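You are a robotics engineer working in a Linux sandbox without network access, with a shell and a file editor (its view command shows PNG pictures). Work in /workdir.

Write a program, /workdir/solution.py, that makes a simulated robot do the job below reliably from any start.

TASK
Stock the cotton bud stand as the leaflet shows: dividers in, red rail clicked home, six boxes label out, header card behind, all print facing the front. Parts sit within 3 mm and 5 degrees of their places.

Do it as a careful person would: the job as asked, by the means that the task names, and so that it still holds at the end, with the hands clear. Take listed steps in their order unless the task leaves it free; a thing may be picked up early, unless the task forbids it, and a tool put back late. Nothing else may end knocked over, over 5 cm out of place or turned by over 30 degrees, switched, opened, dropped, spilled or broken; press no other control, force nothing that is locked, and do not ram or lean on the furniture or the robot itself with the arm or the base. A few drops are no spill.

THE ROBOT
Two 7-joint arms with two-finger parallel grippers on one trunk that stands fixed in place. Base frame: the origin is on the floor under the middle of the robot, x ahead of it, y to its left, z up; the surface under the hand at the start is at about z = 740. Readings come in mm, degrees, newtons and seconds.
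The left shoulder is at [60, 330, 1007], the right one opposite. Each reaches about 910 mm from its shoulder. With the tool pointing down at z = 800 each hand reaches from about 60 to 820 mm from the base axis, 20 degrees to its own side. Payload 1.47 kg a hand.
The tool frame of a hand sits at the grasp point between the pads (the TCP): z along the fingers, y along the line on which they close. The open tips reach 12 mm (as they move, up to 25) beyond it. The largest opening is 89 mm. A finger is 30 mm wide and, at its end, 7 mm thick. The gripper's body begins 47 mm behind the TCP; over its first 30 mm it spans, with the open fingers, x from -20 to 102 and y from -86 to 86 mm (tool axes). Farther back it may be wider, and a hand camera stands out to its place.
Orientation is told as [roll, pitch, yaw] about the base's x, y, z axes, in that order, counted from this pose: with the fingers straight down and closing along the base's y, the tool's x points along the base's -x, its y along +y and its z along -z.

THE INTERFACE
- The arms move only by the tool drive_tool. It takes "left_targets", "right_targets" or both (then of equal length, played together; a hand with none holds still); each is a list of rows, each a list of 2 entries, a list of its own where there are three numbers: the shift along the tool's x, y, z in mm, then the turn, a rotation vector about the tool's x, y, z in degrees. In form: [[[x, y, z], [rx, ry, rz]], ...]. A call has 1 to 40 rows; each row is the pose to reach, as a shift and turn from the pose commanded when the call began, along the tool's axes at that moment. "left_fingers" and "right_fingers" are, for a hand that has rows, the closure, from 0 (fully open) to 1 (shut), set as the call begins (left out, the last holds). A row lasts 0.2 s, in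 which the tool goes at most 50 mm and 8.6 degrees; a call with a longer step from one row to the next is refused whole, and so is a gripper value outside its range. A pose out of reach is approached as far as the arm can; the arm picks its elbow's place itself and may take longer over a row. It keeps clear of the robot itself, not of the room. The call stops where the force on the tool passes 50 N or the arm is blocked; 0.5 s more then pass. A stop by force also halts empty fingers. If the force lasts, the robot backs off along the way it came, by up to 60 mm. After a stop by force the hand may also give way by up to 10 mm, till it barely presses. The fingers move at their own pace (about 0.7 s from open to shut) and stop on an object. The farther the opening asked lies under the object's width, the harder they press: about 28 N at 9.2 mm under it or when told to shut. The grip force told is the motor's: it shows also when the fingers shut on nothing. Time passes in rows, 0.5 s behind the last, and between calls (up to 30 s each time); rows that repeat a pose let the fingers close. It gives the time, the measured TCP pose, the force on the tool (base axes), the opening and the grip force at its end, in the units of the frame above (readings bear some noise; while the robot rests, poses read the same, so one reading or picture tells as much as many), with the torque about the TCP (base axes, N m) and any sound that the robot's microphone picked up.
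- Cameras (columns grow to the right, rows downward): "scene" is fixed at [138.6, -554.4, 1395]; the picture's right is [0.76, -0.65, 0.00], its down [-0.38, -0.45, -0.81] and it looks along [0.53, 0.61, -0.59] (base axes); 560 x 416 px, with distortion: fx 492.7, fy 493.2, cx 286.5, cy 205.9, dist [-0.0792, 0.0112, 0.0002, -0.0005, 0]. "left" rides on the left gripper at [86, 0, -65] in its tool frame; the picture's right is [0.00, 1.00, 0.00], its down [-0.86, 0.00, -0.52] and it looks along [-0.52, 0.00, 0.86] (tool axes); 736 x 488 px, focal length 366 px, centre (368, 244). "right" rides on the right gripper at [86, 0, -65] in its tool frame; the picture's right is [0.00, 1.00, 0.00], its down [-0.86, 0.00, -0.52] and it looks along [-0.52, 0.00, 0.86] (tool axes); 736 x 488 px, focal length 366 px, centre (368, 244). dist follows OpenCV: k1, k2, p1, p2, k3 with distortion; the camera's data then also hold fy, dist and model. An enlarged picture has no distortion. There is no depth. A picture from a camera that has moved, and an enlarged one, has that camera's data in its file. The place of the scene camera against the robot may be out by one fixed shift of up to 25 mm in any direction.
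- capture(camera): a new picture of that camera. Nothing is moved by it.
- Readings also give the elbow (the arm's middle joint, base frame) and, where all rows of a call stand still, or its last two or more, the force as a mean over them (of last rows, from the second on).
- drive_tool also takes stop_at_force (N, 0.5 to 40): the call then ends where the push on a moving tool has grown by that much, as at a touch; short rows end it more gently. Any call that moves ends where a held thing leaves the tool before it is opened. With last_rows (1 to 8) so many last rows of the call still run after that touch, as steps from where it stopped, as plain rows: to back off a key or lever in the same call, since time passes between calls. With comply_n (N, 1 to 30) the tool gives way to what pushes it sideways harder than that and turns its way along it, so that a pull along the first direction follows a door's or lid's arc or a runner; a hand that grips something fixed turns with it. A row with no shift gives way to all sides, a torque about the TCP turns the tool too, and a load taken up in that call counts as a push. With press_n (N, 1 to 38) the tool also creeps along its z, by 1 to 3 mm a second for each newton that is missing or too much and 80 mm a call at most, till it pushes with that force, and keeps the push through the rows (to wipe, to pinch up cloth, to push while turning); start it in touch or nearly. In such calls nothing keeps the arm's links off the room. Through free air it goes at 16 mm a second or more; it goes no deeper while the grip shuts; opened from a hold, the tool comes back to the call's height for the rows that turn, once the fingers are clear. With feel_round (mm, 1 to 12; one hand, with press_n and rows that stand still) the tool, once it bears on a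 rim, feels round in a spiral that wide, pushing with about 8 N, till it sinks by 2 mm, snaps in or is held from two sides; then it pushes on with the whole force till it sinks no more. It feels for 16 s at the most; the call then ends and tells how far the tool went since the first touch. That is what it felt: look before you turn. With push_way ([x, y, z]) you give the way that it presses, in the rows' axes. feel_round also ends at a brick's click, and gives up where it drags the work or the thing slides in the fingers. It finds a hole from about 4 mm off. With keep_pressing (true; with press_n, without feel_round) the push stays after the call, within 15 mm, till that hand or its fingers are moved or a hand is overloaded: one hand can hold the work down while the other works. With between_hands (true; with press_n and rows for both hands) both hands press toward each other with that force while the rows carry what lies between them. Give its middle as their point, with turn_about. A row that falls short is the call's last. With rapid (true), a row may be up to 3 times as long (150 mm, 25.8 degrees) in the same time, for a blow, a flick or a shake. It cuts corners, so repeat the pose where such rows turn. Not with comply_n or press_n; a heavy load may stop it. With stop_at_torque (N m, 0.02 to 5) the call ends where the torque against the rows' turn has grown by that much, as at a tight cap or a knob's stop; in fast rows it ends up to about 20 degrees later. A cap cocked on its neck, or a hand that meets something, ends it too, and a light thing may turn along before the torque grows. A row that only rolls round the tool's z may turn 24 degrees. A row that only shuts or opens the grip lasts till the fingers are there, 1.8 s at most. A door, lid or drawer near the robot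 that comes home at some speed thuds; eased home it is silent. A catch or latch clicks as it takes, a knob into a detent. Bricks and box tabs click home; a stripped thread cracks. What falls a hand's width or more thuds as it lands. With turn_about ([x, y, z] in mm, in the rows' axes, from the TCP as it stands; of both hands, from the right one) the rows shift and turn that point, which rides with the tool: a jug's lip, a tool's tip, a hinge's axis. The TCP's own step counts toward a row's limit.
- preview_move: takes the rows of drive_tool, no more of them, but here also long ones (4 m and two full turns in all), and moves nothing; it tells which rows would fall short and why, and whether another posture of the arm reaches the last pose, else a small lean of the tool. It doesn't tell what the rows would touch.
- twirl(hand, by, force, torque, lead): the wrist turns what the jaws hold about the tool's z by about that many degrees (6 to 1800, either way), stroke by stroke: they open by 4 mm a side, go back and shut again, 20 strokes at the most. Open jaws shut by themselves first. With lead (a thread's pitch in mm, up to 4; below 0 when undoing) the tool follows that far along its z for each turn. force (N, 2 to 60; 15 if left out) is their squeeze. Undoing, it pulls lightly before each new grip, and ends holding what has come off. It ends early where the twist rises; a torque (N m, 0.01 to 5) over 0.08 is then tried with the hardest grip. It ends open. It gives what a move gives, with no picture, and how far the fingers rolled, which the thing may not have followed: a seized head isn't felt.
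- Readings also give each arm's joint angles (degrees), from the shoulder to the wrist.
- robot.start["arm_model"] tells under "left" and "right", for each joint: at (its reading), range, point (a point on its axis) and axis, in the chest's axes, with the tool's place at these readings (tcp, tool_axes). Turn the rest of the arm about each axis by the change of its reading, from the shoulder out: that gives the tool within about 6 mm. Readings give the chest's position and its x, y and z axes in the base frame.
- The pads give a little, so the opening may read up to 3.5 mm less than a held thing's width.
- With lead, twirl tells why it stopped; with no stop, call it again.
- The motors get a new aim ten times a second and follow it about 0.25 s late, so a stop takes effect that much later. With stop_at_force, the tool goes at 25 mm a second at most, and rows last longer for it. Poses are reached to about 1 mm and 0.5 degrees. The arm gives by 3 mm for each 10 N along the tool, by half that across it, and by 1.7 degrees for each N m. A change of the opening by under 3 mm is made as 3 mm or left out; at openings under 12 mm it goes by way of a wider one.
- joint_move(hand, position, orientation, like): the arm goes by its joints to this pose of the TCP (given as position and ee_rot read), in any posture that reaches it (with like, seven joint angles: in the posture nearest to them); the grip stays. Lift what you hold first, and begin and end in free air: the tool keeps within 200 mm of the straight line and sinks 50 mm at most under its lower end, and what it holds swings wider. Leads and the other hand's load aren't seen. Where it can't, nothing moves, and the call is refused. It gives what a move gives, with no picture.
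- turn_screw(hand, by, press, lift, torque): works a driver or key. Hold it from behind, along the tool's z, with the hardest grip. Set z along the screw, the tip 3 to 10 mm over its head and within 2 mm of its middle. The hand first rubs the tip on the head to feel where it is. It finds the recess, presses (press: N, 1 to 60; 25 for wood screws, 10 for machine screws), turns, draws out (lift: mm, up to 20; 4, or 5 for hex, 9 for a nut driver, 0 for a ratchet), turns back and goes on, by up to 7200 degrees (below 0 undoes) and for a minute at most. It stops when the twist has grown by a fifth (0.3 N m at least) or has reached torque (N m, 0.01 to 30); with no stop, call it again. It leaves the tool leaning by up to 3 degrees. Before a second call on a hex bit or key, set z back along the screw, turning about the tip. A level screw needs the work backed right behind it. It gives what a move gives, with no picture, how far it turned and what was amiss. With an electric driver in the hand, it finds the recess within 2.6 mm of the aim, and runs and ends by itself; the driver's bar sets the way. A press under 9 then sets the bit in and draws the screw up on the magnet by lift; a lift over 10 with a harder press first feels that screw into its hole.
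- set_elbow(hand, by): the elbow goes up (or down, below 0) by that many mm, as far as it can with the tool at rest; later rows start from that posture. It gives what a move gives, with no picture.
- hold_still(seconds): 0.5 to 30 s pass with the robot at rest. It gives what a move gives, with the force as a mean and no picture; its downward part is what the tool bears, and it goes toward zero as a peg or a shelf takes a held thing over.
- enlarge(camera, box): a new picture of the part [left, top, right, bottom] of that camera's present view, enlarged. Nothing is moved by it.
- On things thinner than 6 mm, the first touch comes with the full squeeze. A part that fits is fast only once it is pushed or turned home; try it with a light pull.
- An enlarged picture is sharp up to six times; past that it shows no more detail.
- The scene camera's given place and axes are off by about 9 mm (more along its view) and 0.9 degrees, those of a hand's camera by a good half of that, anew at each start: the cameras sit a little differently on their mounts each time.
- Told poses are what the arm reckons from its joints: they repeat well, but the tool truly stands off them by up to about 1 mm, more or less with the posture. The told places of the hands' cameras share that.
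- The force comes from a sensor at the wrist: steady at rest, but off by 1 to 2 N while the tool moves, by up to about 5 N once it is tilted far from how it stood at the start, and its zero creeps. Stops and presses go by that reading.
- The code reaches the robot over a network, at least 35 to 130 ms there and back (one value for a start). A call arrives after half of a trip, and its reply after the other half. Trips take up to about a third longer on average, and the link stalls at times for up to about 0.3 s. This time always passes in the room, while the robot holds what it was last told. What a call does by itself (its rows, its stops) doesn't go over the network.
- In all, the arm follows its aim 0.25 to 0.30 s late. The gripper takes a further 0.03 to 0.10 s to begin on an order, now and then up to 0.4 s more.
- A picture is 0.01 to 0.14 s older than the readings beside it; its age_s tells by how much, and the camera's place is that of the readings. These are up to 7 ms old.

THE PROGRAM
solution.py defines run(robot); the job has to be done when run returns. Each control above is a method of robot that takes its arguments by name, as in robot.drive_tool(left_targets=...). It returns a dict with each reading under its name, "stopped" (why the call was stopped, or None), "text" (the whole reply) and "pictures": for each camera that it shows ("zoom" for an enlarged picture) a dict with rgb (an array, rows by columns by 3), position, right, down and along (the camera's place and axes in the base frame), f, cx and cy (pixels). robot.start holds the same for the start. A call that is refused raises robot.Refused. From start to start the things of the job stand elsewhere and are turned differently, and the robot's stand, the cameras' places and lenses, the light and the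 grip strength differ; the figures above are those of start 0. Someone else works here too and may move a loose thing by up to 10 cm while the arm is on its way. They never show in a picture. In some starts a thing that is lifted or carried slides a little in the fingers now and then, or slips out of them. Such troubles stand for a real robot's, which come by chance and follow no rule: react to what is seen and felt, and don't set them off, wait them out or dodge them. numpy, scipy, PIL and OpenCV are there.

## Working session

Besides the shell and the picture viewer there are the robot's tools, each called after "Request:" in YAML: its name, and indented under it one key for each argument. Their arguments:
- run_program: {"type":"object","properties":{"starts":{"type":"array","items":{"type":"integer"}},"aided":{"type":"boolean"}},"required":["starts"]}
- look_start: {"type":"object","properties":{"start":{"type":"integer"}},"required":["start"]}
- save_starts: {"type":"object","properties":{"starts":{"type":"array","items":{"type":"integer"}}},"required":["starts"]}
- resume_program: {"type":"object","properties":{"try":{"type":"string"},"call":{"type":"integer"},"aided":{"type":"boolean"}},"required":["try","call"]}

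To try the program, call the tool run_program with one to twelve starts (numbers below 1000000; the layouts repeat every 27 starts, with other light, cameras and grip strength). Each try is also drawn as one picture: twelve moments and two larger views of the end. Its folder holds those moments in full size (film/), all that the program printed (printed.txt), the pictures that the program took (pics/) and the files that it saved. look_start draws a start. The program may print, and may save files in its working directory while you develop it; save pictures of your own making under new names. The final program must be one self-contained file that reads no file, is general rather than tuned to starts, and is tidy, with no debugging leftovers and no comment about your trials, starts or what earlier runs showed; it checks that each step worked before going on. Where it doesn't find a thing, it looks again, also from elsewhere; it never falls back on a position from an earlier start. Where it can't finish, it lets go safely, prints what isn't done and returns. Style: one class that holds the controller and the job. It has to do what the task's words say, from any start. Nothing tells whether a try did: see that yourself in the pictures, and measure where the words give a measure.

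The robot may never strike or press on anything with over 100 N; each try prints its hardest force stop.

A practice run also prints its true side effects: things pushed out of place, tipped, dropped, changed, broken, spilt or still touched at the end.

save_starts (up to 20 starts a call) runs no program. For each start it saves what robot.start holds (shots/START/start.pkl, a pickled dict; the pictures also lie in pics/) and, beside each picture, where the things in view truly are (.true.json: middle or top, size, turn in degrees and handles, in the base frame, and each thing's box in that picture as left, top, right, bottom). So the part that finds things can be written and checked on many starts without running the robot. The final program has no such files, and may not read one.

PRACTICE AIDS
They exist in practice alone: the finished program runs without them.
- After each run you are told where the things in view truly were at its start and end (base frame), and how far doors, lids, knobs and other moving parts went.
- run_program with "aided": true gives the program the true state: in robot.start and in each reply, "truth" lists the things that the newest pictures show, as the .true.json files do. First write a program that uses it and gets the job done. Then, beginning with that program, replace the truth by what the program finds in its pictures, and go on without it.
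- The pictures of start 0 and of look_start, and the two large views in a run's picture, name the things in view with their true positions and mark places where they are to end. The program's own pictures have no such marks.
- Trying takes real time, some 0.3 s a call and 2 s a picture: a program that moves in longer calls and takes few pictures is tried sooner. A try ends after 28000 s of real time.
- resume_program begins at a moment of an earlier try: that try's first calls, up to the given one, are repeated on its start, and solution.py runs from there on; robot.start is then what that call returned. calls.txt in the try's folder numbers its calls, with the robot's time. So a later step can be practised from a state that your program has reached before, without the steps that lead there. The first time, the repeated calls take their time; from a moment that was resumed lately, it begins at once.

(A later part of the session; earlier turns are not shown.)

```bash
cd /workdir && cat src/b_motion.py
```

```text
class Stocker:
    """Drives both arms, keeps a model of the table, and does the job."""

    def __init__(self, robot):
        self.robot = robot
        self.state = robot.start
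        chest = frame(*np.array(self.state['chest axes']), self.state['chest position'])
        self.arms, self.mount = {}, {}
        for hand in HANDS:
            model, picture = self.state['arm_model'][hand], self.state['pictures'][hand]
            self.arms[hand] = Record(
                at=np.radians(model['at']), limits=np.radians(model['range']) + np.radians([7, -7]),
                points=carry(chest, model['point']), axes=unit(model['axis'] @ chest[:3, :3].T),
                tool=chest @ frame(*np.array(model['tool_axes']), model['tcp']))
            camera = frame(picture['right'], picture['down'], picture['along'], picture['position'])
            self.mount[hand] = inv(self.tool(hand)) @ from_step(to_step(camera))
        self.aimed = {hand: self.tool(hand) for hand in HANDS}
        self.white, self.calibrated, self.things, self.failed = {}, [], {}, []
        self.fences = [block((280, 1200), (-1200, 1200), (TABLE, TABLE + 210)),
                       block((800, 1200), (-1200, 1200), (TABLE, TABLE + 280))]
        self.slots = self.places()
        self.held, self.surveyed, self.inspected, self.setbacks = None, False, False, 0

    # ---- The robot ----

    def tool(self, hand):
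        turned = Rotation.from_euler('xyz', self.state[hand + '_ee_rot'], degrees=True).as_matrix()
        return frame(*(turned @ TOOL_DOWN).T, self.state[hand + '_position'])

    def joints(self, hand):
        return np.radians(self.state[hand + '_joint angles'])

    def opening(self, hand):
        return int(np.clip(round(self.state[hand + '_grip_width']), 0, 88))

    def force(self, hand):
        return np.array(self.state[hand + '_wrist_force'])

    def holds(self, hand):
        return self.held is not None and self.held.hand == hand

    def call(self, control, goals=None, **arguments):
        """Uses a control, notes what each hand was last told, and notices when the held part is gone."""
        self.state = getattr(self.robot, control)(**arguments)
        for hand, goal in (goals or {}).items():
            mm, degrees = gap(self.tool(hand), goal)
            short = (mm > 3 or degrees > 2) and np.linalg.norm(self.force(hand)) < 4
            self.aimed[hand] = self.tool(hand) if short or self.state['stopped'] else goal
        if self.held:
            hand, part, grasp = self.held.hand, self.held.part, self.held.grasp
            part.pose = self.tool(hand) @ inv(grasp.tool)
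            if self.state[hand + '_grip_force'] < 4 or self.state[hand + '_grip_width'] < grasp.width * 0.6:
                self.lay(part, grounded(part.pose, part.model))
                self.held, self.failed, part.lost = None, [], True
                raise RuntimeError(f'the {part.name} slipped out of the fingers')

    def settle(self, seconds=0.5):
        self.call('hold_still', seconds=seconds)

    def play(self, hand, way, touch=None, opening=None, **more):
        """Goes through poses, one a row; tells whether it got to the last one unstopped."""
        if touch:
            more['stop_at_force'] = touch
        if opening is not None:
            more[hand + '_fingers'] = float(np.clip(1 - opening / FULL_OPENING, 0, 1))
        for first in range(0, len(way), 40):
            poses = way[first:first + 40]
            rows = [to_step(inv(self.aimed[hand]) @ pose).reshape(2, 3).tolist() for pose in poses]
            self.call('drive_tool', {hand: poses[-1]}, **{hand + '_targets': rows}, **more)
            if self.aimed[hand] is not poses[-1]:
                return False
        return True

    def drive(self, hand, goal, pace=25.0, touch=None, opening=None):
        """Goes straight to a pose, at pace mm a row; tells whether it got there unstopped."""
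        return self.play(hand, between(self.aimed[hand], goal, pace, min(pace / 2, 7.0)), touch, opening)

    def move(self, hand, goal, pace=25.0, touch=None, opening=None):
        """Goes straight to a pose through free air."""
        self.arrive(hand, goal, self.drive(hand, goal, pace, touch, opening))

    def arrive(self, hand, goal, unstopped):
        mm, degrees = gap(self.tool(hand), goal)
        if not unstopped or mm > 5 or degrees > 2.5:
            raise RuntimeError(f'the {hand} hand did not get through')

    def trim(self, hand, goal, point):
        """Makes up for what the arm has missed of a pose, as it shows at a point of the tool frame."""
        for _ in range(4):
            miss = carry(goal, point) - carry(self.tool(hand), point)
            if np.linalg.norm(miss[:2]) < 0.12:
                break
            self.drive(hand, shift(*miss[:2]) @ self.aimed[hand])

    def fingers(self, hand, opening):
        self.play(hand, [self.aimed[hand]] * 3, opening=opening)

    # ---- Kinematics ----

    def forward(self, hand, joints):
        """The tool's pose, and a point on and the direction of each joint's axis."""
        arm, pose, points, axes = self.arms[hand], np.eye(4), [], []
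        for point, axis, angle in zip(arm.points, arm.axes, np.degrees(joints - arm.at)):
            points.append(carry(pose, point))
            axes.append(pose[:3, :3] @ axis)
            pose = pose @ turn(axis, angle, point)
        return pose @ arm.tool, np.array(points), np.array(axes)

    def solve(self, hand, goal, joints, ease=0):
        """Joint angles for a pose, or None; the first ease steps also raise the elbow."""
        for step in range(ease + 20):
            tool, points, axes = self.forward(hand, joints)
            twist = cv2.Rodrigues(goal[:3, :3] @ tool[:3, :3].T)[0].ravel()
            error = np.r_[(goal[:3, 3] - tool[:3, 3]) / 300, twist]
            if step >= ease and np.linalg.norm(error) < 5e-4:
                return joints
            jacobian = np.vstack([np.cross(axes, tool[:3, 3] - points).T / 300, axes.T])
            pull = -joints * Z[[0, 0, 2, 0, 0, 0, 0]] * (step < ease)
            change = pull + jacobian.T @ np.linalg.solve(
                jacobian @ jacobian.T + 2e-4 * np.eye(6), error - jacobian @ pull)
            change *= min(1, 0.5 / (np.abs(change).max() + 1e-9))
            joints = np.clip(joints + change, *self.arms[hand].limits.T)
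        return None

    def postures(self, hand, goal):
        """Joint angles that reach a pose with the elbow up and the wrist not flipped over."""
        arm = self.arms[hand]
        wrist = carry(goal, (0, 0, -247)) - arm.points[0]
        for forearm, extra in product(np.radians([0, 70, -70]), (0, 2 * np.pi)):
            seed = np.array([np.arctan2(wrist[1], wrist[0]) * arm.axes[0, 2], 0.2, 0, 1.6, forearm, 1.0, 0])
            spin = inv(self.forward(hand, seed)[0]) @ goal
            seed[6] = np.arctan2(spin[0, 1] - spin[1, 0], spin[0, 0] + spin[1, 1])
            if extra and abs(seed[6]) < 2.2:
                continue
            seed[6] -= extra * np.sign(seed[6])
            joints = self.solve(hand, goal, seed, ease=10)
            if joints is not None and abs(joints[2]) < 0.7 and abs(joints[4]) < 2.0 and abs(joints[6]) < 2.8:
                yield joints

    def stretch(self, hand, tools):
        """The least distance from shoulder to wrist that these poses ask for."""
        tools = np.asarray(tools)
        flange = tools[..., :3, 3] - 247 * tools[..., :3, 2] - self.arms[hand].points[0]
        along = (flange * tools[..., :3, 2]).sum(-1)
        return np.hypot(along, np.sqrt(np.abs((flange ** 2).sum(-1) - along ** 2)) - 76)

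    def off_column(self, hand, points):
        """How far points lie from the column under an arm's shoulder, and from the other arm's upright part."""
        own, other = (points - self.arms[each].points[0] for each in (hand, OTHER[hand]))
        return np.minimum(np.linalg.norm(np.maximum(own, (-np.inf, -np.inf, 0)), axis=-1),
                          np.linalg.norm(other[..., :2], axis=-1) - 25)

    # ---- Room to move ----

    def limb(self, hand, joints, opening):
        """The bulk of a forearm and its hand in a posture."""
        tool, points, _ = self.forward(hand, joints)
        along = unit(points[4] - points[3])
        across = unit(np.cross(along, X + Y / 3 + Z / 7))
        return joined([(FOREARM, frame(along, across, np.cross(along, across), points[3])), (gripper(opening), tool)])

    def obstacles(self, hand, *but, arm=True):
        """All that a hand must keep clear of, but for the named things and what it holds.

        A thing that no longer stands where it stood may stand anywhere near there.
        """
        but += (self.held.part.name,) if self.holds(hand) else ()
        placed = [(thing.model, thing.pose) for thing in self.things.values() if thing.name not in but]
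        zones = [block((150, 1500), (-1500, 1500), (0, TABLE))] + self.fences
        for thing in self.things.values():
            if thing.lost and not thing.astray:
                rims = carry(thing.pose, thing.model.rims)
                zones.append(block(*zip(rims.min(0) - (80, 80, 0), rims.max(0) + (80, 80, 0))))
        placed.append((bulk(zones, 1e4), np.eye(4)))
        if arm:
            other = OTHER[hand]
            limb = self.limb(other, self.joints(other), self.opening(other))
            placed.append((limb, self.tool(other) @ inv(self.forward(other, self.joints(other))[0])))
        return joined(placed)

    def arm_clear(self, hand, joints, around):
        """Whether the forearm stays off the things around, and the wrist off the columns."""
        points = self.forward(hand, joints)[1]
        return (self.off_column(hand, points[4]) > COLUMN
                and distance(np.linspace(points[3], points[4], 8), around.solids).min() > 62)

    def follow(self, hand, joints, tools, around):
        """The joint angles at the end of straight moves through these poses, or None."""
        for a, b in zip(tools, tools[1:]):
            for pose in between(a, b, 70, 12):
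                joints = self.solve(hand, pose, joints)
                if joints is None or not self.arm_clear(hand, joints, around):
                    return None
        return joints

    def posture_for(self, hand, tools, around):
        """Joint angles at the first pose from which the arm gets through the others, or None."""
        for joints in self.postures(hand, tools[0]):
            if self.arm_clear(hand, joints, around) and self.follow(hand, joints, tools, around) is not None:
                return joints
        return None

    def traveller(self, hand):
        """A hand as it is about to set out: its pose, its posture, and its bulk with that of its load."""
        load = [(self.held.part.model, inv(self.held.grasp.tool))] if self.holds(hand) else []
        return Record(hand=hand, pose=self.tool(hand), joints=self.joints(hand), loaded=bool(load),
                      bulk=joined([(gripper(self.opening(hand)), np.eye(4))] + load))

    def sweep(self, hand, first, last, loaded=False):
        """The tool's poses between two postures; a load goes straight, and turns about the vertical."""
        shares = np.linspace(0, 1, int(np.abs(last - first).max() / 0.06) + 2)
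        tools = [self.forward(hand, first + share * (last - first))[0] for share in shares]
        if not loaded:
            return tools
        spin = sum(to_step(b @ inv(a))[5] for a, b in zip(tools, tools[1:]))
        tilt, way = to_step(inv(turn(Z, spin) @ tools[0]) @ tools[-1])[3:], (tools[-1] - tools[0])[:3, 3]
        shares = np.linspace(0, 1, int(max(np.linalg.norm(way) / 20, (abs(spin) + np.linalg.norm(tilt)) / 6)) + 2)
        return [shift(*way * t) @ turn(Z, spin * t, tools[0][:3, 3]) @ tools[0] @ turn(tilt, t) for t in shares]

    def exits(self, hand, pose, mover, around):
        """Ways from a pose out into free air that need no turning, the cheapest first."""
        along = unit(np.cross(pose[:3, 1], Z) + 1e-3 * pose[:3, 2] * (1, 1, 0))
        axes = np.array([30 * along, 30 * np.cross(Z, along), 16 * Z])
        least, farthest = min(clearance(mover, [pose], around) - 1.5, 8), max(self.stretch(hand, pose), WRIST_REACH)
        queue, done, ends = [(0.0, (0, 0, 0), None, [pose, pose])], set(), []
        while queue and queue[0][0] < 420:
            cost, cell, _, way = heapq.heappop(queue)
            if cell in done or cost and self.stretch(hand, way[-1]) > farthest:
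                continue
            room = clearance(mover, between(*way[-2:], 12, 5), around, 20)
            if room < least:
                continue
            done.add(cell)
            end = way[-1][:3, 3]
            if (all(np.linalg.norm(end - other) > 12 + cost / 4 for other in ends)
                    and clearance(mover, way[-1:], around, 20) >= 20):
                ends.append(end)
                yield Record(cost=cost, way=way, least=least, end=end, joints=None, tried=False)
            for step in product((0, 1, -1), (0, 1, -1), (0, 1, 2)):
                onward = tuple(np.add(cell, step))
                if onward not in done:
                    price = np.linalg.norm(step @ axes) * (1 + (20 - room) / 25)
                    heapq.heappush(queue, (cost + price, onward, cell, way + [shift(*onward @ axes) @ pose]))

    def open_up(self, hand, exit_, joints, mover, around):
        """Straightens a way out, and tells whether the arm can follow it."""
        if not exit_.tried:
            way, rest = exit_.way[:1], exit_.way[2:]
            while rest:
                far = next(k for k in range(len(rest) - 1, -1, -1) if k == 0 or clearance(
                    mover, between(way[-1], rest[k], 12, 5), around) >= exit_.least)
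                way, rest = way + [rest[far]], rest[far + 1:]
            exit_.way, exit_.joints, exit_.tried = way, self.follow(hand, joints, way, around), True
        return exit_.joints is not None

    def route(self, traveller, goal, posture, around):
        """A way to a pose: out into free air, across, and in again; or None."""
        hand, mover = traveller.hand, traveller.bulk
        sources = [self.exits(hand, pose, mover, around) for pose in (traveller.pose, goal)]
        outs, ins, refused = [], [], set()
        for number in (1, 5, 15, 45):
            for known, source in zip((outs, ins), sources):
                known += islice(source, number - len(known))
            pairs = sorted(product(outs, ins), key=lambda pair: (
                pair[0].cost + pair[1].cost + 0.7 * np.linalg.norm(pair[0].end - pair[1].end)))
            for out, into in pairs:
                if ((id(out), id(into)) in refused or not self.open_up(hand, out, traveller.joints, mover, around)
                        or not self.open_up(hand, into, posture, mover, around)):
                    continue
                refused.add((id(out), id(into)))
                tools = self.sweep(hand, out.joints, into.joints, traveller.loaded)
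                order = np.argsort((np.arange(len(tools)) + 2) % 5, kind='stable')
                if any(clearance(mover, [tools[i]], around, 17) < 17 for i in order):
                    continue
                if (self.follow(hand, out.joints, tools, around) is not None if traveller.loaded else all(
                        self.arm_clear(hand, joints, around) for joints in np.linspace(out.joints, into.joints, 12))):
                    return Record(out=out, into=into, tools=tools)
        return None

    def travel(self, hand, goal, posture):
        """Takes a hand and its load to a pose; failing a direct route, it goes home first, and then the other hand."""
        if max(gap(self.tool(hand), goal)) < 2:
            return
        self.failed.append((hand, goal))
        for next_ in (hand, OTHER[hand], None):
            route = self.route(self.traveller(hand), goal, posture, self.obstacles(hand))
            if route:
                self.pass_along(hand, route)
                self.failed.pop()
                return
            if next_ == hand or next_ and not self.holds(next_):
                self.go_home(next_)
        raise RuntimeError(f'the {hand} hand has no free route')

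    def failures(self, hand, tools):
        """How often, in the present step, a hand has failed to get to a pose like each of these."""
        return sum((np.linalg.norm(tools[..., :3, 3] - pose[:3, 3], axis=-1) < 70)
                   & ((tools[..., :3, :3] * pose[:3, :3]).sum((-1, -2)) > 2.8)
                   for which, pose in self.failed if which == hand)

    def pass_along(self, hand, route):
        for pose in route.out.way[1:]:
            self.move(hand, pose, pace=12)
        first, last, end = route.out.joints, route.into.joints, route.into.way[-1]
        if self.holds(hand):
            self.arrive(hand, end, self.play(hand, route.tools[1:-1] + [end]))
        else:
            turns = np.abs(last - first) * (1, 1, 1, 1, 1, 1, 0.4)
            for joints in np.linspace(first, last, int(turns.max()) + 2)[1:]:
                self.swing(hand, end if np.allclose(joints, last) else self.forward(hand, joints)[0], joints)
        for pose in route.into.way[-2::-1]:
            self.move(hand, pose, pace=12)

    def swing(self, hand, pose, joints):
        """Goes to a pose by the joints, or in rows along the same way where that is refused."""
        try:
            self.call('joint_move', {hand: pose}, hand=hand, position=pose[:3, 3].tolist(),
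                      orientation=roll_pitch_yaw(pose).tolist(), like=np.degrees(joints).tolist())
        except self.robot.Refused:
            tools = [self.aimed[hand]] + self.sweep(hand, self.joints(hand), joints)[1:-1] + [pose]
            self.play(hand, [step for a, b in zip(tools, tools[1:]) for step in between(a, b, 45, 8)])
        self.arrive(hand, pose, not self.state['stopped'])

    def home(self, hand):
        pose = shift(400, 330 * SIDE[hand], TABLE + 420) @ turn(Z, 180) @ frame(*TOOL_DOWN, 0 * X)
        return pose, next(self.postures(hand, pose))

    def at_home(self, hand):
        return max(gap(self.tool(hand), self.home(hand)[0])) < 5

    def go_home(self, hand):
        """Takes a hand up and to its own side, if there is a route."""
        if not self.at_home(hand):
            route = self.route(self.traveller(hand), *self.home(hand), self.obstacles(hand))
            if route:
                self.pass_along(hand, route)

    def prepare(self, hand, opening):
        """Sets empty fingers to an opening; where there is no room for that, the hand goes home first."""
        around = self.obstacles(hand)
        if any(clearance(gripper(int(each)), [self.tool(hand)], around) < 4
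               for each in np.linspace(self.opening(hand), opening, 4)[1:]):
            self.go_home(hand)
        self.fingers(hand, opening)

    def aim(self, hand, target, eye, spin=0):
        """Brings a hand's camera near to eye, looking at target, its wrist spun by about so much."""
        around, mover, options = self.obstacles(hand), self.traveller(hand).bulk, []
        toward = unit((self.arms[hand].points[0] - target) * (1, 1, 0))
        for nearer, higher, extra in product((0, 50, 100, 160, 230), (0, 50, 110, 180), (0, 20, -20, 45, -45, 80, -80)):
            place = eye + nearer * toward + higher * Z
            along = unit(target - place)
            right = unit(np.cross(along, Z - toward))
            camera = frame(right, np.cross(along, right), along, place) @ turn(Z, spin + extra)
            pose = camera @ turn(X, -5) @ inv(self.mount[hand])
            options.append((nearer + higher + abs(extra) * 1.5 + 200 * self.failures(hand, pose), pose))
        for _, pose in sorted(options, key=lambda option: option[0]):
            if self.stretch(hand, pose) < WRIST_REACH - 10 and clearance(mover, [pose], around, 35) >= 35:
                posture = self.posture_for(hand, [pose], around)
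                if posture is not None:
                    return self.travel(hand, pose, posture)
        raise RuntimeError(f'the {hand} camera has no place to look from')
```

```bash
cd /workdir && cat src/c_vision.py src/d_finding.py
```

```text
    # ---- Pictures ----

    def picture(self, hand, focus=None):
        """A view from a hand at rest, enlarged around the focus points if there are any."""
        tool = self.tool(hand)
        if focus is None:
            shot = self.robot.capture(camera=hand)['pictures'][hand]
        else:
            lens = self.robot.start['pictures'][hand]
            plain = Record(camera=tool @ self.mount[hand], f=lens['f'], centre=(lens['cx'], lens['cy']))
            pixels, size = self.project(plain, focus)[0], np.array(lens['rgb'].shape[1::-1])
            half = size / 2 * np.clip((np.ptp(pixels, axis=0) / size).max() * 1.2, 0.2, 1)
            middle = np.clip((pixels.min(0) + pixels.max(0)) / 2, half, size - half)
            box = np.r_[middle - half, middle + half].round().astype(int).tolist()
            shot = self.robot.enlarge(camera=hand, box=box)['pictures']['zoom']
        white = self.white.setdefault(hand, np.median(shot['rgb'].reshape(-1, 3), axis=0) + 1)
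        other = OTHER[hand]
        hands = [gripper(self.opening(hand)).solids[:9] @ inv(tool),
                 gripper(self.opening(other)).solids @ inv(self.tool(other))]
        return Record(hand=hand, tool=tool, camera=tool @ self.mount[hand], f=shot['f'],
                      centre=np.array([shot['cx'], shot['cy']]) - 0.5,
                      image=(shot['rgb'] / white).astype(np.float32),
                      hands=np.vstack(hands) - (0, 0, 0, 2.0), maps={})

    def look(self, hand, target, eye, spin=0):
        self.aim(hand, np.asarray(target, float), np.asarray(eye, float), spin)
        self.settle()
        return self.picture(hand)

    @staticmethod
    def project(view, points):
        """The pixels of points, and their depths."""
        seen = (points - view.camera[:3, 3]) @ view.camera[:3, :3]
        depth = np.maximum(seen[..., 2], 1)
        return seen[..., :2] / depth[..., None] * view.f + view.centre, depth

    @staticmethod
    def framed(view, pixels, border=4):
        return ((pixels > border) & (pixels < np.array(view.image.shape[1::-1]) - border - 1)).all(-1)

    def screens(self, group):
        """The solids of all known things that are not in a group."""
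        names = [thing.name for thing in group]
        return solids_of(thing for thing in self.things.values() if not thing.lost and thing.name not in names)

    def sight(self, thing, view, solids, stride=1):
        """The edge points of a thing that no solid hides, and how each should look in the view.

        Where both faces of an edge show well, the one that looks more upward is the brighter one;
        but not on a dark thing.
        """
        model, eye, axes = thing.model, view.camera[:3, 3], thing.pose[:3, :3]
        local, sides, colour = model.points[::stride], model.sides[::stride], model.colour[::stride]
        slant = (sides * unit(carry(inv(thing.pose), eye) - local)[:, None]).sum(2).min(1)[:, None]
        crease, across = slant > 0, sides[:, 1] - sides[:, 0]
        fall = np.sign((-across @ axes[2]).round(1)) * (colour != DARK).any(1)
        outward = np.where(crease, across * fall[:, None], model.outward[::stride])
        points = carry(thing.pose, local)
        (pixels, along, across), (depth, _, _) = self.project(view, points + 0.1 * np.array(
            [0 * local, model.along[::stride], outward]) @ axes.T)
        along, across, least = along - pixels, across - pixels, 0.015 * view.f / depth
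        normal = unit(along[:, ::-1] * (-1, 1))
        facing = (normal * across).sum(1)
        keep = (depth > 20) & (np.linalg.norm(along, axis=1) > least) & (np.abs(facing) > least)
        keep[keep] = ~hidden(points[keep], eye, solids)
        return Record(local=local[keep], points=points[keep], pixels=pixels[keep],
                      normal=(normal * np.sign(facing)[:, None])[keep], ridge=model.ridge[::stride][keep],
                      colour=np.where(crease, GREY * (slant > 0.06), colour)[keep])

    @staticmethod
    def match(view, seen, reach):
        """Looks for each edge point within reach pixels across its edge: offsets and strengths."""
        steps = np.arange(-reach - 3, reach + 3.1, 0.5)
        across = seen.pixels[:, None] + seen.normal[:, None] * steps[:, None]
        along = seen.normal[:, None, ::-1] * (-1, 1)
        profile = np.mean([cv2.remap(view.image, (across + k * along).astype(np.float32), None,
                                     cv2.INTER_CUBIC, borderMode=cv2.BORDER_REPLICATE)
                           for k in (-1.5, 0, 1.5)], axis=0)
        slope = -2 * ndimage.gaussian_filter1d(profile, 1.4, axis=1, order=1, mode='nearest')
        bend = -5 * ndimage.gaussian_filter1d(profile, 1.8, axis=1, order=2, mode='nearest')
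        signed = (np.where(seen.ridge[:, None, None], bend, slope) * seen.colour[:, None]).sum(2)
        response = np.where(seen.colour.any(1)[:, None], signed, np.sqrt((slope ** 2).mean(2)))
        response /= 0.3 + 0.7 * profile.mean((1, 2))[:, None]
        before, here, after = response[:, 4:-6], response[:, 5:-5], response[:, 6:-4]
        steps = steps[5:-5]
        peaks = np.where((here >= before) & (here > after) & (here > 0), here, 0)
        best = np.argmax(np.sqrt(peaks) * np.exp(-0.5 * (steps / reach) ** 2), axis=1)
        a, b, c, strength = (v[np.arange(len(best)), best] for v in (before, here, after, peaks))
        offset = steps[best] + np.clip(0.25 * (a - c) / np.minimum(a - 2 * b + c, -1e-6), -0.5, 0.5)
        return offset, strength

    def fit(self, things, views, reaches=(5, 3, 2, 2), loose=None, hints=None):
        """Moves things, and a little the cameras, till the things' edges lie on those in the views.

        Each thing comes with its slack: the spread of six small steps about its pivot. Loose is
        the same for each camera. With hints, one for each view of how the things seem moved in it,
        a step common to all cameras is sought too. Gives the views with their cameras moved. Each
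        thing's score is then the share of its visible edge points that were found.
        """
        loose = [(0.3, 0.06)] * len(views) if loose is None else loose
        spread = np.concatenate([thing.slack for thing in things] + [np.repeat(s, 3) for s in loose]
                                + [np.repeat((8, 1) if hints else (1e-4, 1e-4), 3)])
        steps = np.zeros((len(things) + len(views) + 1, 6))
        origins, cameras = [thing.pose @ shift(*thing.pivot) for thing in things], [v.camera for v in views]
        views = [Record(**vars(view)) for view in views]
        for view, step, hint in zip(views, steps[len(things):], hints or ()):
            step[:] = to_step(inv(hint @ view.camera) @ view.camera)
            view.camera = inv(hint) @ view.camera
        others = self.screens(things)
        for reach in reaches:
            solids = np.vstack([others, solids_of(things)])
            pairs = []
            for (i, thing), (j, view) in product(enumerate(things), enumerate(views)):
                seen = self.sight(thing, view, np.vstack([solids, view.hands]))
                inside = self.framed(view, seen.pixels)
                if inside.any():
                    seen = Record(**{key: value[inside] for key, value in vars(seen).items()})
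                    offset, strength = self.match(view, seen, reach)
                    pairs.append(Record(i=i, j=j, seen=seen, strength=strength,
                                        goal=seen.pixels + seen.normal * offset[:, None]))
            for _ in range(3):
                normal, right = np.diag(spread ** -2.0), -steps.ravel() / spread ** 2
                for pair in pairs:
                    thing, view = things[pair.i], views[pair.j]
                    point = carry(inv(view.camera) @ thing.pose, pair.seen.local)
                    flat, n = point[:, :2] / point[:, 2:], pair.seen.normal
                    pair.miss = ((pair.goal - view.centre - flat * view.f) * n).sum(1)
                    pair.leeway = np.maximum(0.45 * view.f / point[:, 2], 1)
                    pull = np.column_stack([n, -(flat * n).sum(1)]) * view.f / point[:, 2:]
                    own = pull @ view.camera[:3, :3].T @ thing.pose[:3, :3]
                    rows = np.zeros((len(n), len(steps), 6))
                    rows[:, pair.i] = np.c_[own, np.radians(np.cross(pair.seen.local - thing.pivot, own))]
                    rows[:, -1] = rows[:, len(things) + pair.j] = -np.c_[pull, np.radians(np.cross(point, pull))]
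                    rows = rows.reshape(len(n), -1)
                    weight = np.clip(pair.strength / 0.08 - 0.2, 0, 1) / (1 + (pair.miss * 4 / reach) ** 2)
                    normal += rows.T @ (rows * weight[:, None])
                    right += rows.T @ (pair.miss * weight)
                steps += np.linalg.solve(normal, right).reshape(-1, 6)
                for thing, origin, step in zip(things, origins, steps):
                    thing.pose = origin @ from_step(step) @ shift(*-thing.pivot)
                for view, camera, step in zip(views, cameras, steps[len(things):]):
                    view.common = from_step(steps[-1])
                    view.camera = camera @ view.common @ from_step(step)
        for i, thing in enumerate(things):
            found = [(p.strength > 0.02) & (np.abs(p.miss) < p.leeway) for p in pairs if p.i == i]
            thing.count = sum(map(len, found))
            thing.score = sum(map(np.sum, found)) / (thing.count + 5)
        return views

    def printed(self, thing, views):
        """Above zero if the views show a thing's print where it should be, below zero if it is missing."""
        total, solids = 0.0, np.vstack([self.screens([thing]), solids_of([thing])])
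        for view, mark in product(views, thing.model.prints):
            points, eye = carry(thing.pose, mark.points), view.camera[:3, 3]
            pixels = self.project(view, points)[0]
            shown = self.framed(view, pixels) & ~hidden(points, eye, np.vstack([solids, view.hands]))
            shown = shown.reshape(2, -1).all(0)
            if shown.any() and unit(eye - points[0]) @ thing.pose[:3, :3] @ mark.normal > 0.2:
                u, v = pixels.reshape(2, -1, 2)[:, shown].round().astype(int).T
                on, off = view.image[v, u].mean(0)
                contrast = (on - off) @ mark.colour / (0.1 + (on + off).mean() / 2)
                total += shown.mean() * (np.clip(contrast / 0.14, 0, 2) - 1)
        return total

    def right_way_round(self, thing, views, doubt=0.45):
        """A thing's pose, turned over if its print speaks for that by more than the doubt."""
        poses = [thing.pose @ turn(axis, 180, thing.model.middle) for axis in (0 * X, Z, X, Y)]
        return poses[np.argmax([self.printed(moved(thing, pose=pose), views) - doubt * (pose is not poses[0])
                                for pose in poses])]

    @staticmethod
    def edge_maps(view, colour, blur):
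        """For twelve directions, how near each pixel lies to an edge of that colour and direction, up to 120."""
        key = tuple(colour), blur
        if key not in view.maps:
            smooth = cv2.GaussianBlur(view.image, (0, 0), 0.8)
            light = 0.3 + 0.7 * cv2.blur(smooth.mean(2), (7, 7))
            channel = smooth @ (colour if np.any(colour) else GREY).astype(np.float32)
            du, dv = (cv2.Sobel(channel, -1, *order) / -8 / light for order in ((1, 0), (0, 1)))
            maps = []
            for angle in np.radians(np.arange(12) * 30):
                c, s = float(np.cos(angle)), float(np.sin(angle))
                facing = du * c + dv * s
                strength = (facing if np.any(colour) else np.abs(facing)) - np.abs(du * s - dv * c)
                strength = np.clip(strength / 0.05 - 0.1, 0, 1)
                strength = cv2.dilate(strength, np.ones((2 * (blur // 2) + 1,) * 2, np.uint8))
                strength = cv2.GaussianBlur(strength, (0, 0), blur * 0.5)
                maps.append(strength - 0.7 * cv2.blur(strength, (8 * blur + 9,) * 2))
            view.maps[key] = (np.array(maps) * 120).round().astype(np.int8)
        return view.maps[key]

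    def scan(self, things, views, plane, places, angles, step, solids=np.zeros((0, 8, 4))):
        """Tries things as one group at many places and angles in a plane.

        Gives, for the best angles at the best places, a score and the move that brings them there.
        """
        found, middle = [], places.mean(0)
        offsets = (places - middle) @ plane[:3, :2].T
        for angle in angles:
            group = [moved(thing, plane @ shift(*middle) @ turn(Z, angle) @ inv(plane)) for thing in things]
            blocking = np.vstack([solids_of(group), solids])
            total, inside, count = np.zeros(len(places)), np.zeros(len(places)), 0
            for thing, view in product(group, views):
                stride = round(np.sqrt(len(thing.model.points)) / 5)
                seen = self.sight(thing, view, np.vstack([blocking, view.hands]), stride)
                range_to = np.linalg.norm(carry(plane, (*middle, 0)) - view.camera[:3, 3])
                blur = min((1, 2, 3, 5, 8), key=lambda b: abs(b - 0.7 * step * view.f / range_to))
                x, y, z = (np.float32(carry(inv(view.camera), seen.points).T[..., None])
                           + np.float32((offsets @ view.camera[:3, :3]).T[:, None]))
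                scale, (rows, columns) = np.float32(view.f) / np.maximum(z, 1), view.image.shape[:2]
                u, v = ((w * scale + np.float32(c + 0.5)).astype(np.int32) for w, c in zip((x, y), view.centre))
                framed = (u > 4) & (u < columns - 5) & (v > 4) & (v < rows - 5)
                way = np.round(np.degrees(np.arctan2(*seen.normal.T[::-1])) / 30).astype(np.int32) % 12
                cells = ((way[:, None] * rows + v) * columns + u) * framed
                for colour in set(map(tuple, seen.colour)):
                    own = (seen.colour == colour).all(1)
                    total += (self.edge_maps(view, np.array(colour), blur).take(cells[own]) * framed[own]).sum(0)
                inside += framed.sum(0)
                count += len(way)
            scores = total / np.maximum(inside, 0.5 * count + 1)
            best = np.argmax(scores)
            found.append((scores[best], plane @ shift(*places[best]) @ turn(Z, angle) @ inv(plane)))
        scores = np.array([score for score, _ in found])
        peaks = scores == ndimage.maximum_filter1d(scores, 5, mode='nearest')
        return sorted((hit for hit, peak in zip(found, peaks) if peak), key=lambda hit: -hit[0])[:3]

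    # ---- Finding things ----

    @staticmethod
    def thing(kind, pose=np.eye(4), name=None, rest=None):
        """A thing that stands on the table, or in a rest."""
        lean = 2.0 if kind in ('divider', 'card', 'rail') else 0.15
        return Record(name=name or kind, kind=kind, model=SHAPES[kind], pose=pose, rest=rest, lost=False,
                      astray=False, sought=0, count=0, score=0.0, pivot=np.zeros(3),
                      slack=np.array([10, 10, 0.5, lean, 0.15, 5]))

    def group(self, thing):
        """A thing, and with it the rest that it is or stands in, and what else stands in that."""
        rest = thing.rest or thing.name
        return [thing] + [other for other in self.things.values()
                          if other is not thing and rest in (other.name, other.rest)]

    def warm(self, view, points, within):
        """Which points lie, in the view, within so many mm of something wooden, red or yellow."""
        if 'warm' not in view.maps:
            red, _, blue = cv2.split(cv2.blur(view.image, (3, 3)))
            cool = (red - blue < 0.11 * (red + blue + 0.2)).astype(np.uint8)
            view.maps['warm'] = cv2.distanceTransform(cool, cv2.DIST_L2, 3)
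        pixels, depth = self.project(view, points)
        framed = self.framed(view, pixels)
        u, v = (pixels * framed[:, None]).astype(int).T
        return framed & (view.maps['warm'][v, u] < within * view.f / depth)

    def search(self, group, views, area, yaws, mark=None, tries=12):
        """Finds copies of a group of things that stands at the origin, in an area of the table.

        A mark (height, mm) narrows the search to where warm colour shows that near the group's axis.
        """
        hits, plane, known = [], shift(z=TABLE), self.screens(group)
        group = [moved(thing, plane) for thing in group]
        for x, y in product(*(np.arange(low, high, 100) for low, high in area)):
            places = block(np.arange(x, x + 100, 4.0), np.arange(y, y + 100, 4.0), [TABLE + 40])
            aside = [(np.abs(self.project(v, places.mean(0))[0] / v.centre - 1).max(), i) for i, v in enumerate(views)]
            seeing = [views[i] for off, i in sorted(aside)[:2] if off < 1.1]
            places = places[distance(places - 32 * Z, known) > 0]
            if mark and seeing:
                places[:, 2] = TABLE + mark[0]
                places = places[np.any([self.warm(view, places, mark[1]) for view in seeing], axis=0)]
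            if seeing and len(places):
                hits += self.scan(group, seeing, plane, places[:, :2], yaws, 4)
        for view in views:
            view.maps.clear()
        found = [[moved(thing, move) for thing in group] for _, move in sorted(hits, key=lambda hit: -hit[0])[:tries]]
        for copies in found:
            self.fit(copies, views, (6, 4, 3, 2, 2))
        return sorted(found, key=lambda copies: -sum(thing.score for thing in copies))

    def refine(self, group, views, span=9, twist=4, plane=None):
        """Copies of things that stand together, moved by up to span mm if the views show them better so."""
        step = max(1.5, span / 25)
        hits = self.scan(group, views, levelled(group[0].pose) if plane is None else plane, grid(span, step),
                         np.linspace(-twist, twist, 9 if twist < 10 else 25), step, self.screens(group))
        results = []
        for move, bonus in [(np.eye(4), 0.04)] + [(move, 0) for _, move in hits[:2]]:
            copies = [moved(thing, move, slack=np.minimum(thing.slack, (1, 3, 3, 3, 3, 2))) for thing in group]
            self.fit(copies, views, (7, 5, 3, 2, 2))
            results.append((sum(copy.count * (copy.score + bonus - 0.5) for copy in copies), copies))
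        return self.seat(max(results, key=lambda result: result[0])[1], views)

    def lengthwise(self, group, views):
        """A rail's long edges fit anywhere along it; moves it and its rest to where their ends fit too."""
        places, copies = np.outer(np.arange(-130, 131, 2), (1, 0)), []
        for thing in group:
            solids = np.vstack([self.screens(group), solids_of(other for other in group if other is not thing)])
            copies.append(moved(thing, self.scan([thing], views, thing.pose, places, [0], 2, solids)[0][1]))
        self.fit(copies, views, (3, 2, 2))
        return copies if sum(new.score - old.score for new, old in zip(copies, group)) > 0.03 else group

    def seat(self, group, views):
        """Fits once more the parts of a group that stand in a rest, now with their feet in its slots."""
        group = self.lengthwise(group, views) if 'rail' in group[0].kind and len(views) > 1 else group
        rests = {thing.name: thing for thing in group}
        parts = [thing for thing in group if thing.rest in rests]
        for part in parts:
            rest = rests[part.rest].pose
            own = inv(rest) @ part.pose
            slot = np.sign(own[1, 3]) * REST_SLOT * (part.rest == 'card rest')
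            twist = np.degrees(np.arctan(own[1, 0] / own[0, 0]))
            top = carry(part.pose, part.model.corners.max(0) * Z)
            part.pose = upright(rest @ turn(Z, -twist, (own[0, 3], slot, 0)) @ shift(y=slot - own[1, 3]) @ own)
            _, aside, high = carry(inv(part.pose), top)
            part.pose = part.pose @ turn(X, -np.degrees(np.arctan2(aside, high)))
            part.slack = part.slack * (1, 0, 1, 1, 1, 0) + (0, 0.2, 0, 0, 0, 0.1)
        if parts:
            self.fit(group, views, (3, 2, 2))
            for part in parts:
                part.slack = part.slack * (1, 0, 1, 1, 1, 0) + (0, 10, 0, 0, 0, 5)
        return group

    def calibrate(self, hand, views):
        """Corrects where a camera sits on its hand, from views of the stand; tells if that worked."""
        stand = self.thing('stand', levelled(self.things['stand'].pose))
        stand.slack[2] = 0.3
        hints = [self.scan([stand], [view], stand.pose, grid(28, 2), np.arange(-4, 4.1), 2)[0][1]
                 for view in views]
        correction = self.fit([stand], views, (10, 8, 6, 5, 4, 3, 2, 2), hints=hints)[0].common
        if stand.score < 0.8:
            return False
        self.things['stand'] = stand
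        self.mount[hand] = self.mount[hand] @ correction
        return True

    def overview(self):
        """Views of the whole table from both hands, from other places after each setback."""
        views = []
        for hand, (ahead, aside, back) in product(HANDS, ((650, 190, (150, -60)), (640, 450, (80, 50)))):
            target = np.array([ahead, aside * SIDE[hand], TABLE])
            eye = target + (-back[0] - 70 * (self.setbacks % 3), (60 * (self.setbacks % 2) - back[1]) * SIDE[hand], 500)
            views.append(self.look(hand, target, eye))
        return views

    def find_stand(self, views):
        """Finds the stand, in each camera's views apart, as the cameras do not agree yet."""
        found = []
        for own in ([view for view in views if view.hand == hand] for hand in HANDS):
            for stand, in self.search([self.thing('stand')], own, ((500, 860), (-200, 300)),
                                      np.arange(-125, -54, 2.5), tries=3):
                self.fit([stand], own, (7, 5, 3, 2, 2), [(5, 1)] * len(own))
                found += [stand] * bool(stand.score > 0.8)
        if not found:
            raise RuntimeError('the stand is not to be seen')
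        self.things['stand'] = max(found, key=lambda stand: (stand.score - 0.7) * stand.count)

    def calibrate_hands(self):
        middle = carry(self.things['stand'].pose, (0, 0, 40))
        for hand in HANDS:
            places = (-110, (-110, 60, 260)), (-35, (-40, -20, 290)), (35, (-160, 120, 230)), (110, (-80, 20, 270))
            if hand not in self.calibrated:
                views = [self.look(hand, middle, middle + np.multiply(eye, (1, SIDE[hand], 1)), spin)
                         for spin, eye in places]
                if not self.calibrate(hand, views):
                    raise RuntimeError(f'the {hand} camera does not show the stand well')
                self.calibrated.append(hand)
                self.watch(hand)

    def watch(self, hand):
        """Puts a hand beside the stand, out of the other one's way, with the stand in its view."""
        middle = carry(self.things['stand'].pose, (0, 0, 50))
        back, aside, up = ((230, 330, 310), (290, 290, 270), (170, 350, 350))[self.setbacks // 2 % 3]
        self.aim(hand, middle, middle + (-back, aside * SIDE[hand], up), 180)
        if self.opening(hand) < 80 and not self.holds(hand):
            self.fingers(hand, FULL_OPENING)

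    def find_parts(self, views):
        """Finds the leaflet, the rests and the parts."""
        def best(group, area, yaws, mark=None, tries=12, least=0.7):
            found = self.search(group, views, area, yaws, mark, tries)
            if not found or found[0][-1].score < least:
                raise RuntimeError(f'the {group[-1].name} is not to be seen')
            self.things.update({thing.name: thing for thing in self.seat(found[0], views)})

        area, (x, y) = ((360, 960), (-560, 740)), self.things['stand'].pose[:2, 3]
        best([self.thing('leaflet')], ((x + 150, x + 350), (y - 130, y + 170)), np.arange(-110, -69, 4), None, 4, 0.45)
        boxes = []
        for box, in self.search([self.thing('box', shift(-20))], views, area, np.arange(0, 360, 12), (76, 4), 30):
            if box.score > 0.65 and distance(centre(box), solids_of(boxes + [self.things['stand']])) > 15:
                boxes.append(moved(box, name=f'box {len(boxes) + 1}'))
        if len(boxes) < 6:
            raise RuntimeError('not all boxes are to be seen')
        self.things.update({box.name: box for box in boxes[:6]})
        for kind, name, pose, yaws, mark, least in (
                ('rail', 'rail', shift(z=5), np.arange(-180, 0, 2), (20, 8), 0.7),
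                ('card', 'card', shift(0, REST_SLOT, 6), np.arange(0, 360, 4), (30, 35), 0.7),
                ('divider', 'right divider', shift(z=6), np.arange(0, 360, 5), (30, 15), 0.4)):
            group = [self.thing(kind + ' rest'), self.thing(kind, pose, name, kind + ' rest')]
            best(group, area, yaws, mark, least=least)
            self.things[name].pose = self.right_way_round(self.things[name], views, 1.0)
        slot = self.things['card rest'].pose @ shift(0, -REST_SLOT, 6)
        self.orient('left', self.thing('divider', slot, 'left divider', 'card rest'), views)
        self.orient('right', self.things['right divider'], views)

    def either_way(self, divider, views):
        """Copies of a divider, fitted as it is and turned end for end; the one that shows better comes first."""
        copies = [self.refine([moved(divider, pose=divider.pose @ turn(Z, yaw))], views, 3, 1)[0] for yaw in (0, 180)]
        return sorted(copies, key=lambda copy: -copy.score)

    def orient(self, hand, divider, views):
        """Notes which end of a divider is the high one; where the views leave a doubt, it looks at its face."""
        inward = divider.pose[:3, 1] * np.sign(divider.pose[1, 1]) * -SIDE[hand]
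        for aside in (0, 180, 260):
            if aside:
                self.watch(OTHER[hand])
                views = views + [self.look(hand, centre(divider), centre(divider) + aside * inward + 330 * Z, 180)]
            better, worse = self.either_way(divider, views)
            if better.score > max(0.7, worse.score + 0.15):
                self.things[divider.name] = better
                return
        raise RuntimeError(f'the {divider.name} is not to be seen')

    def take_stock(self):
        self.things = {}
        views = self.overview()
        self.find_stand(views)
        self.calibrate_hands()
        for view in views:
            view.camera = view.tool @ self.mount[view.hand]
        self.find_parts(views)
        left, right = self.things['card rest'].pose[1, 3] + 140, self.things['divider rest'].pose[1, 3] - 75
        self.fences = [block((280, 1200), (left, 1200), (TABLE, TABLE + 140)),
                       block((280, 1200), (-1200, right), (TABLE, TABLE + 110))]
        self.surveyed = True
        self.note(*self.things.values())
```

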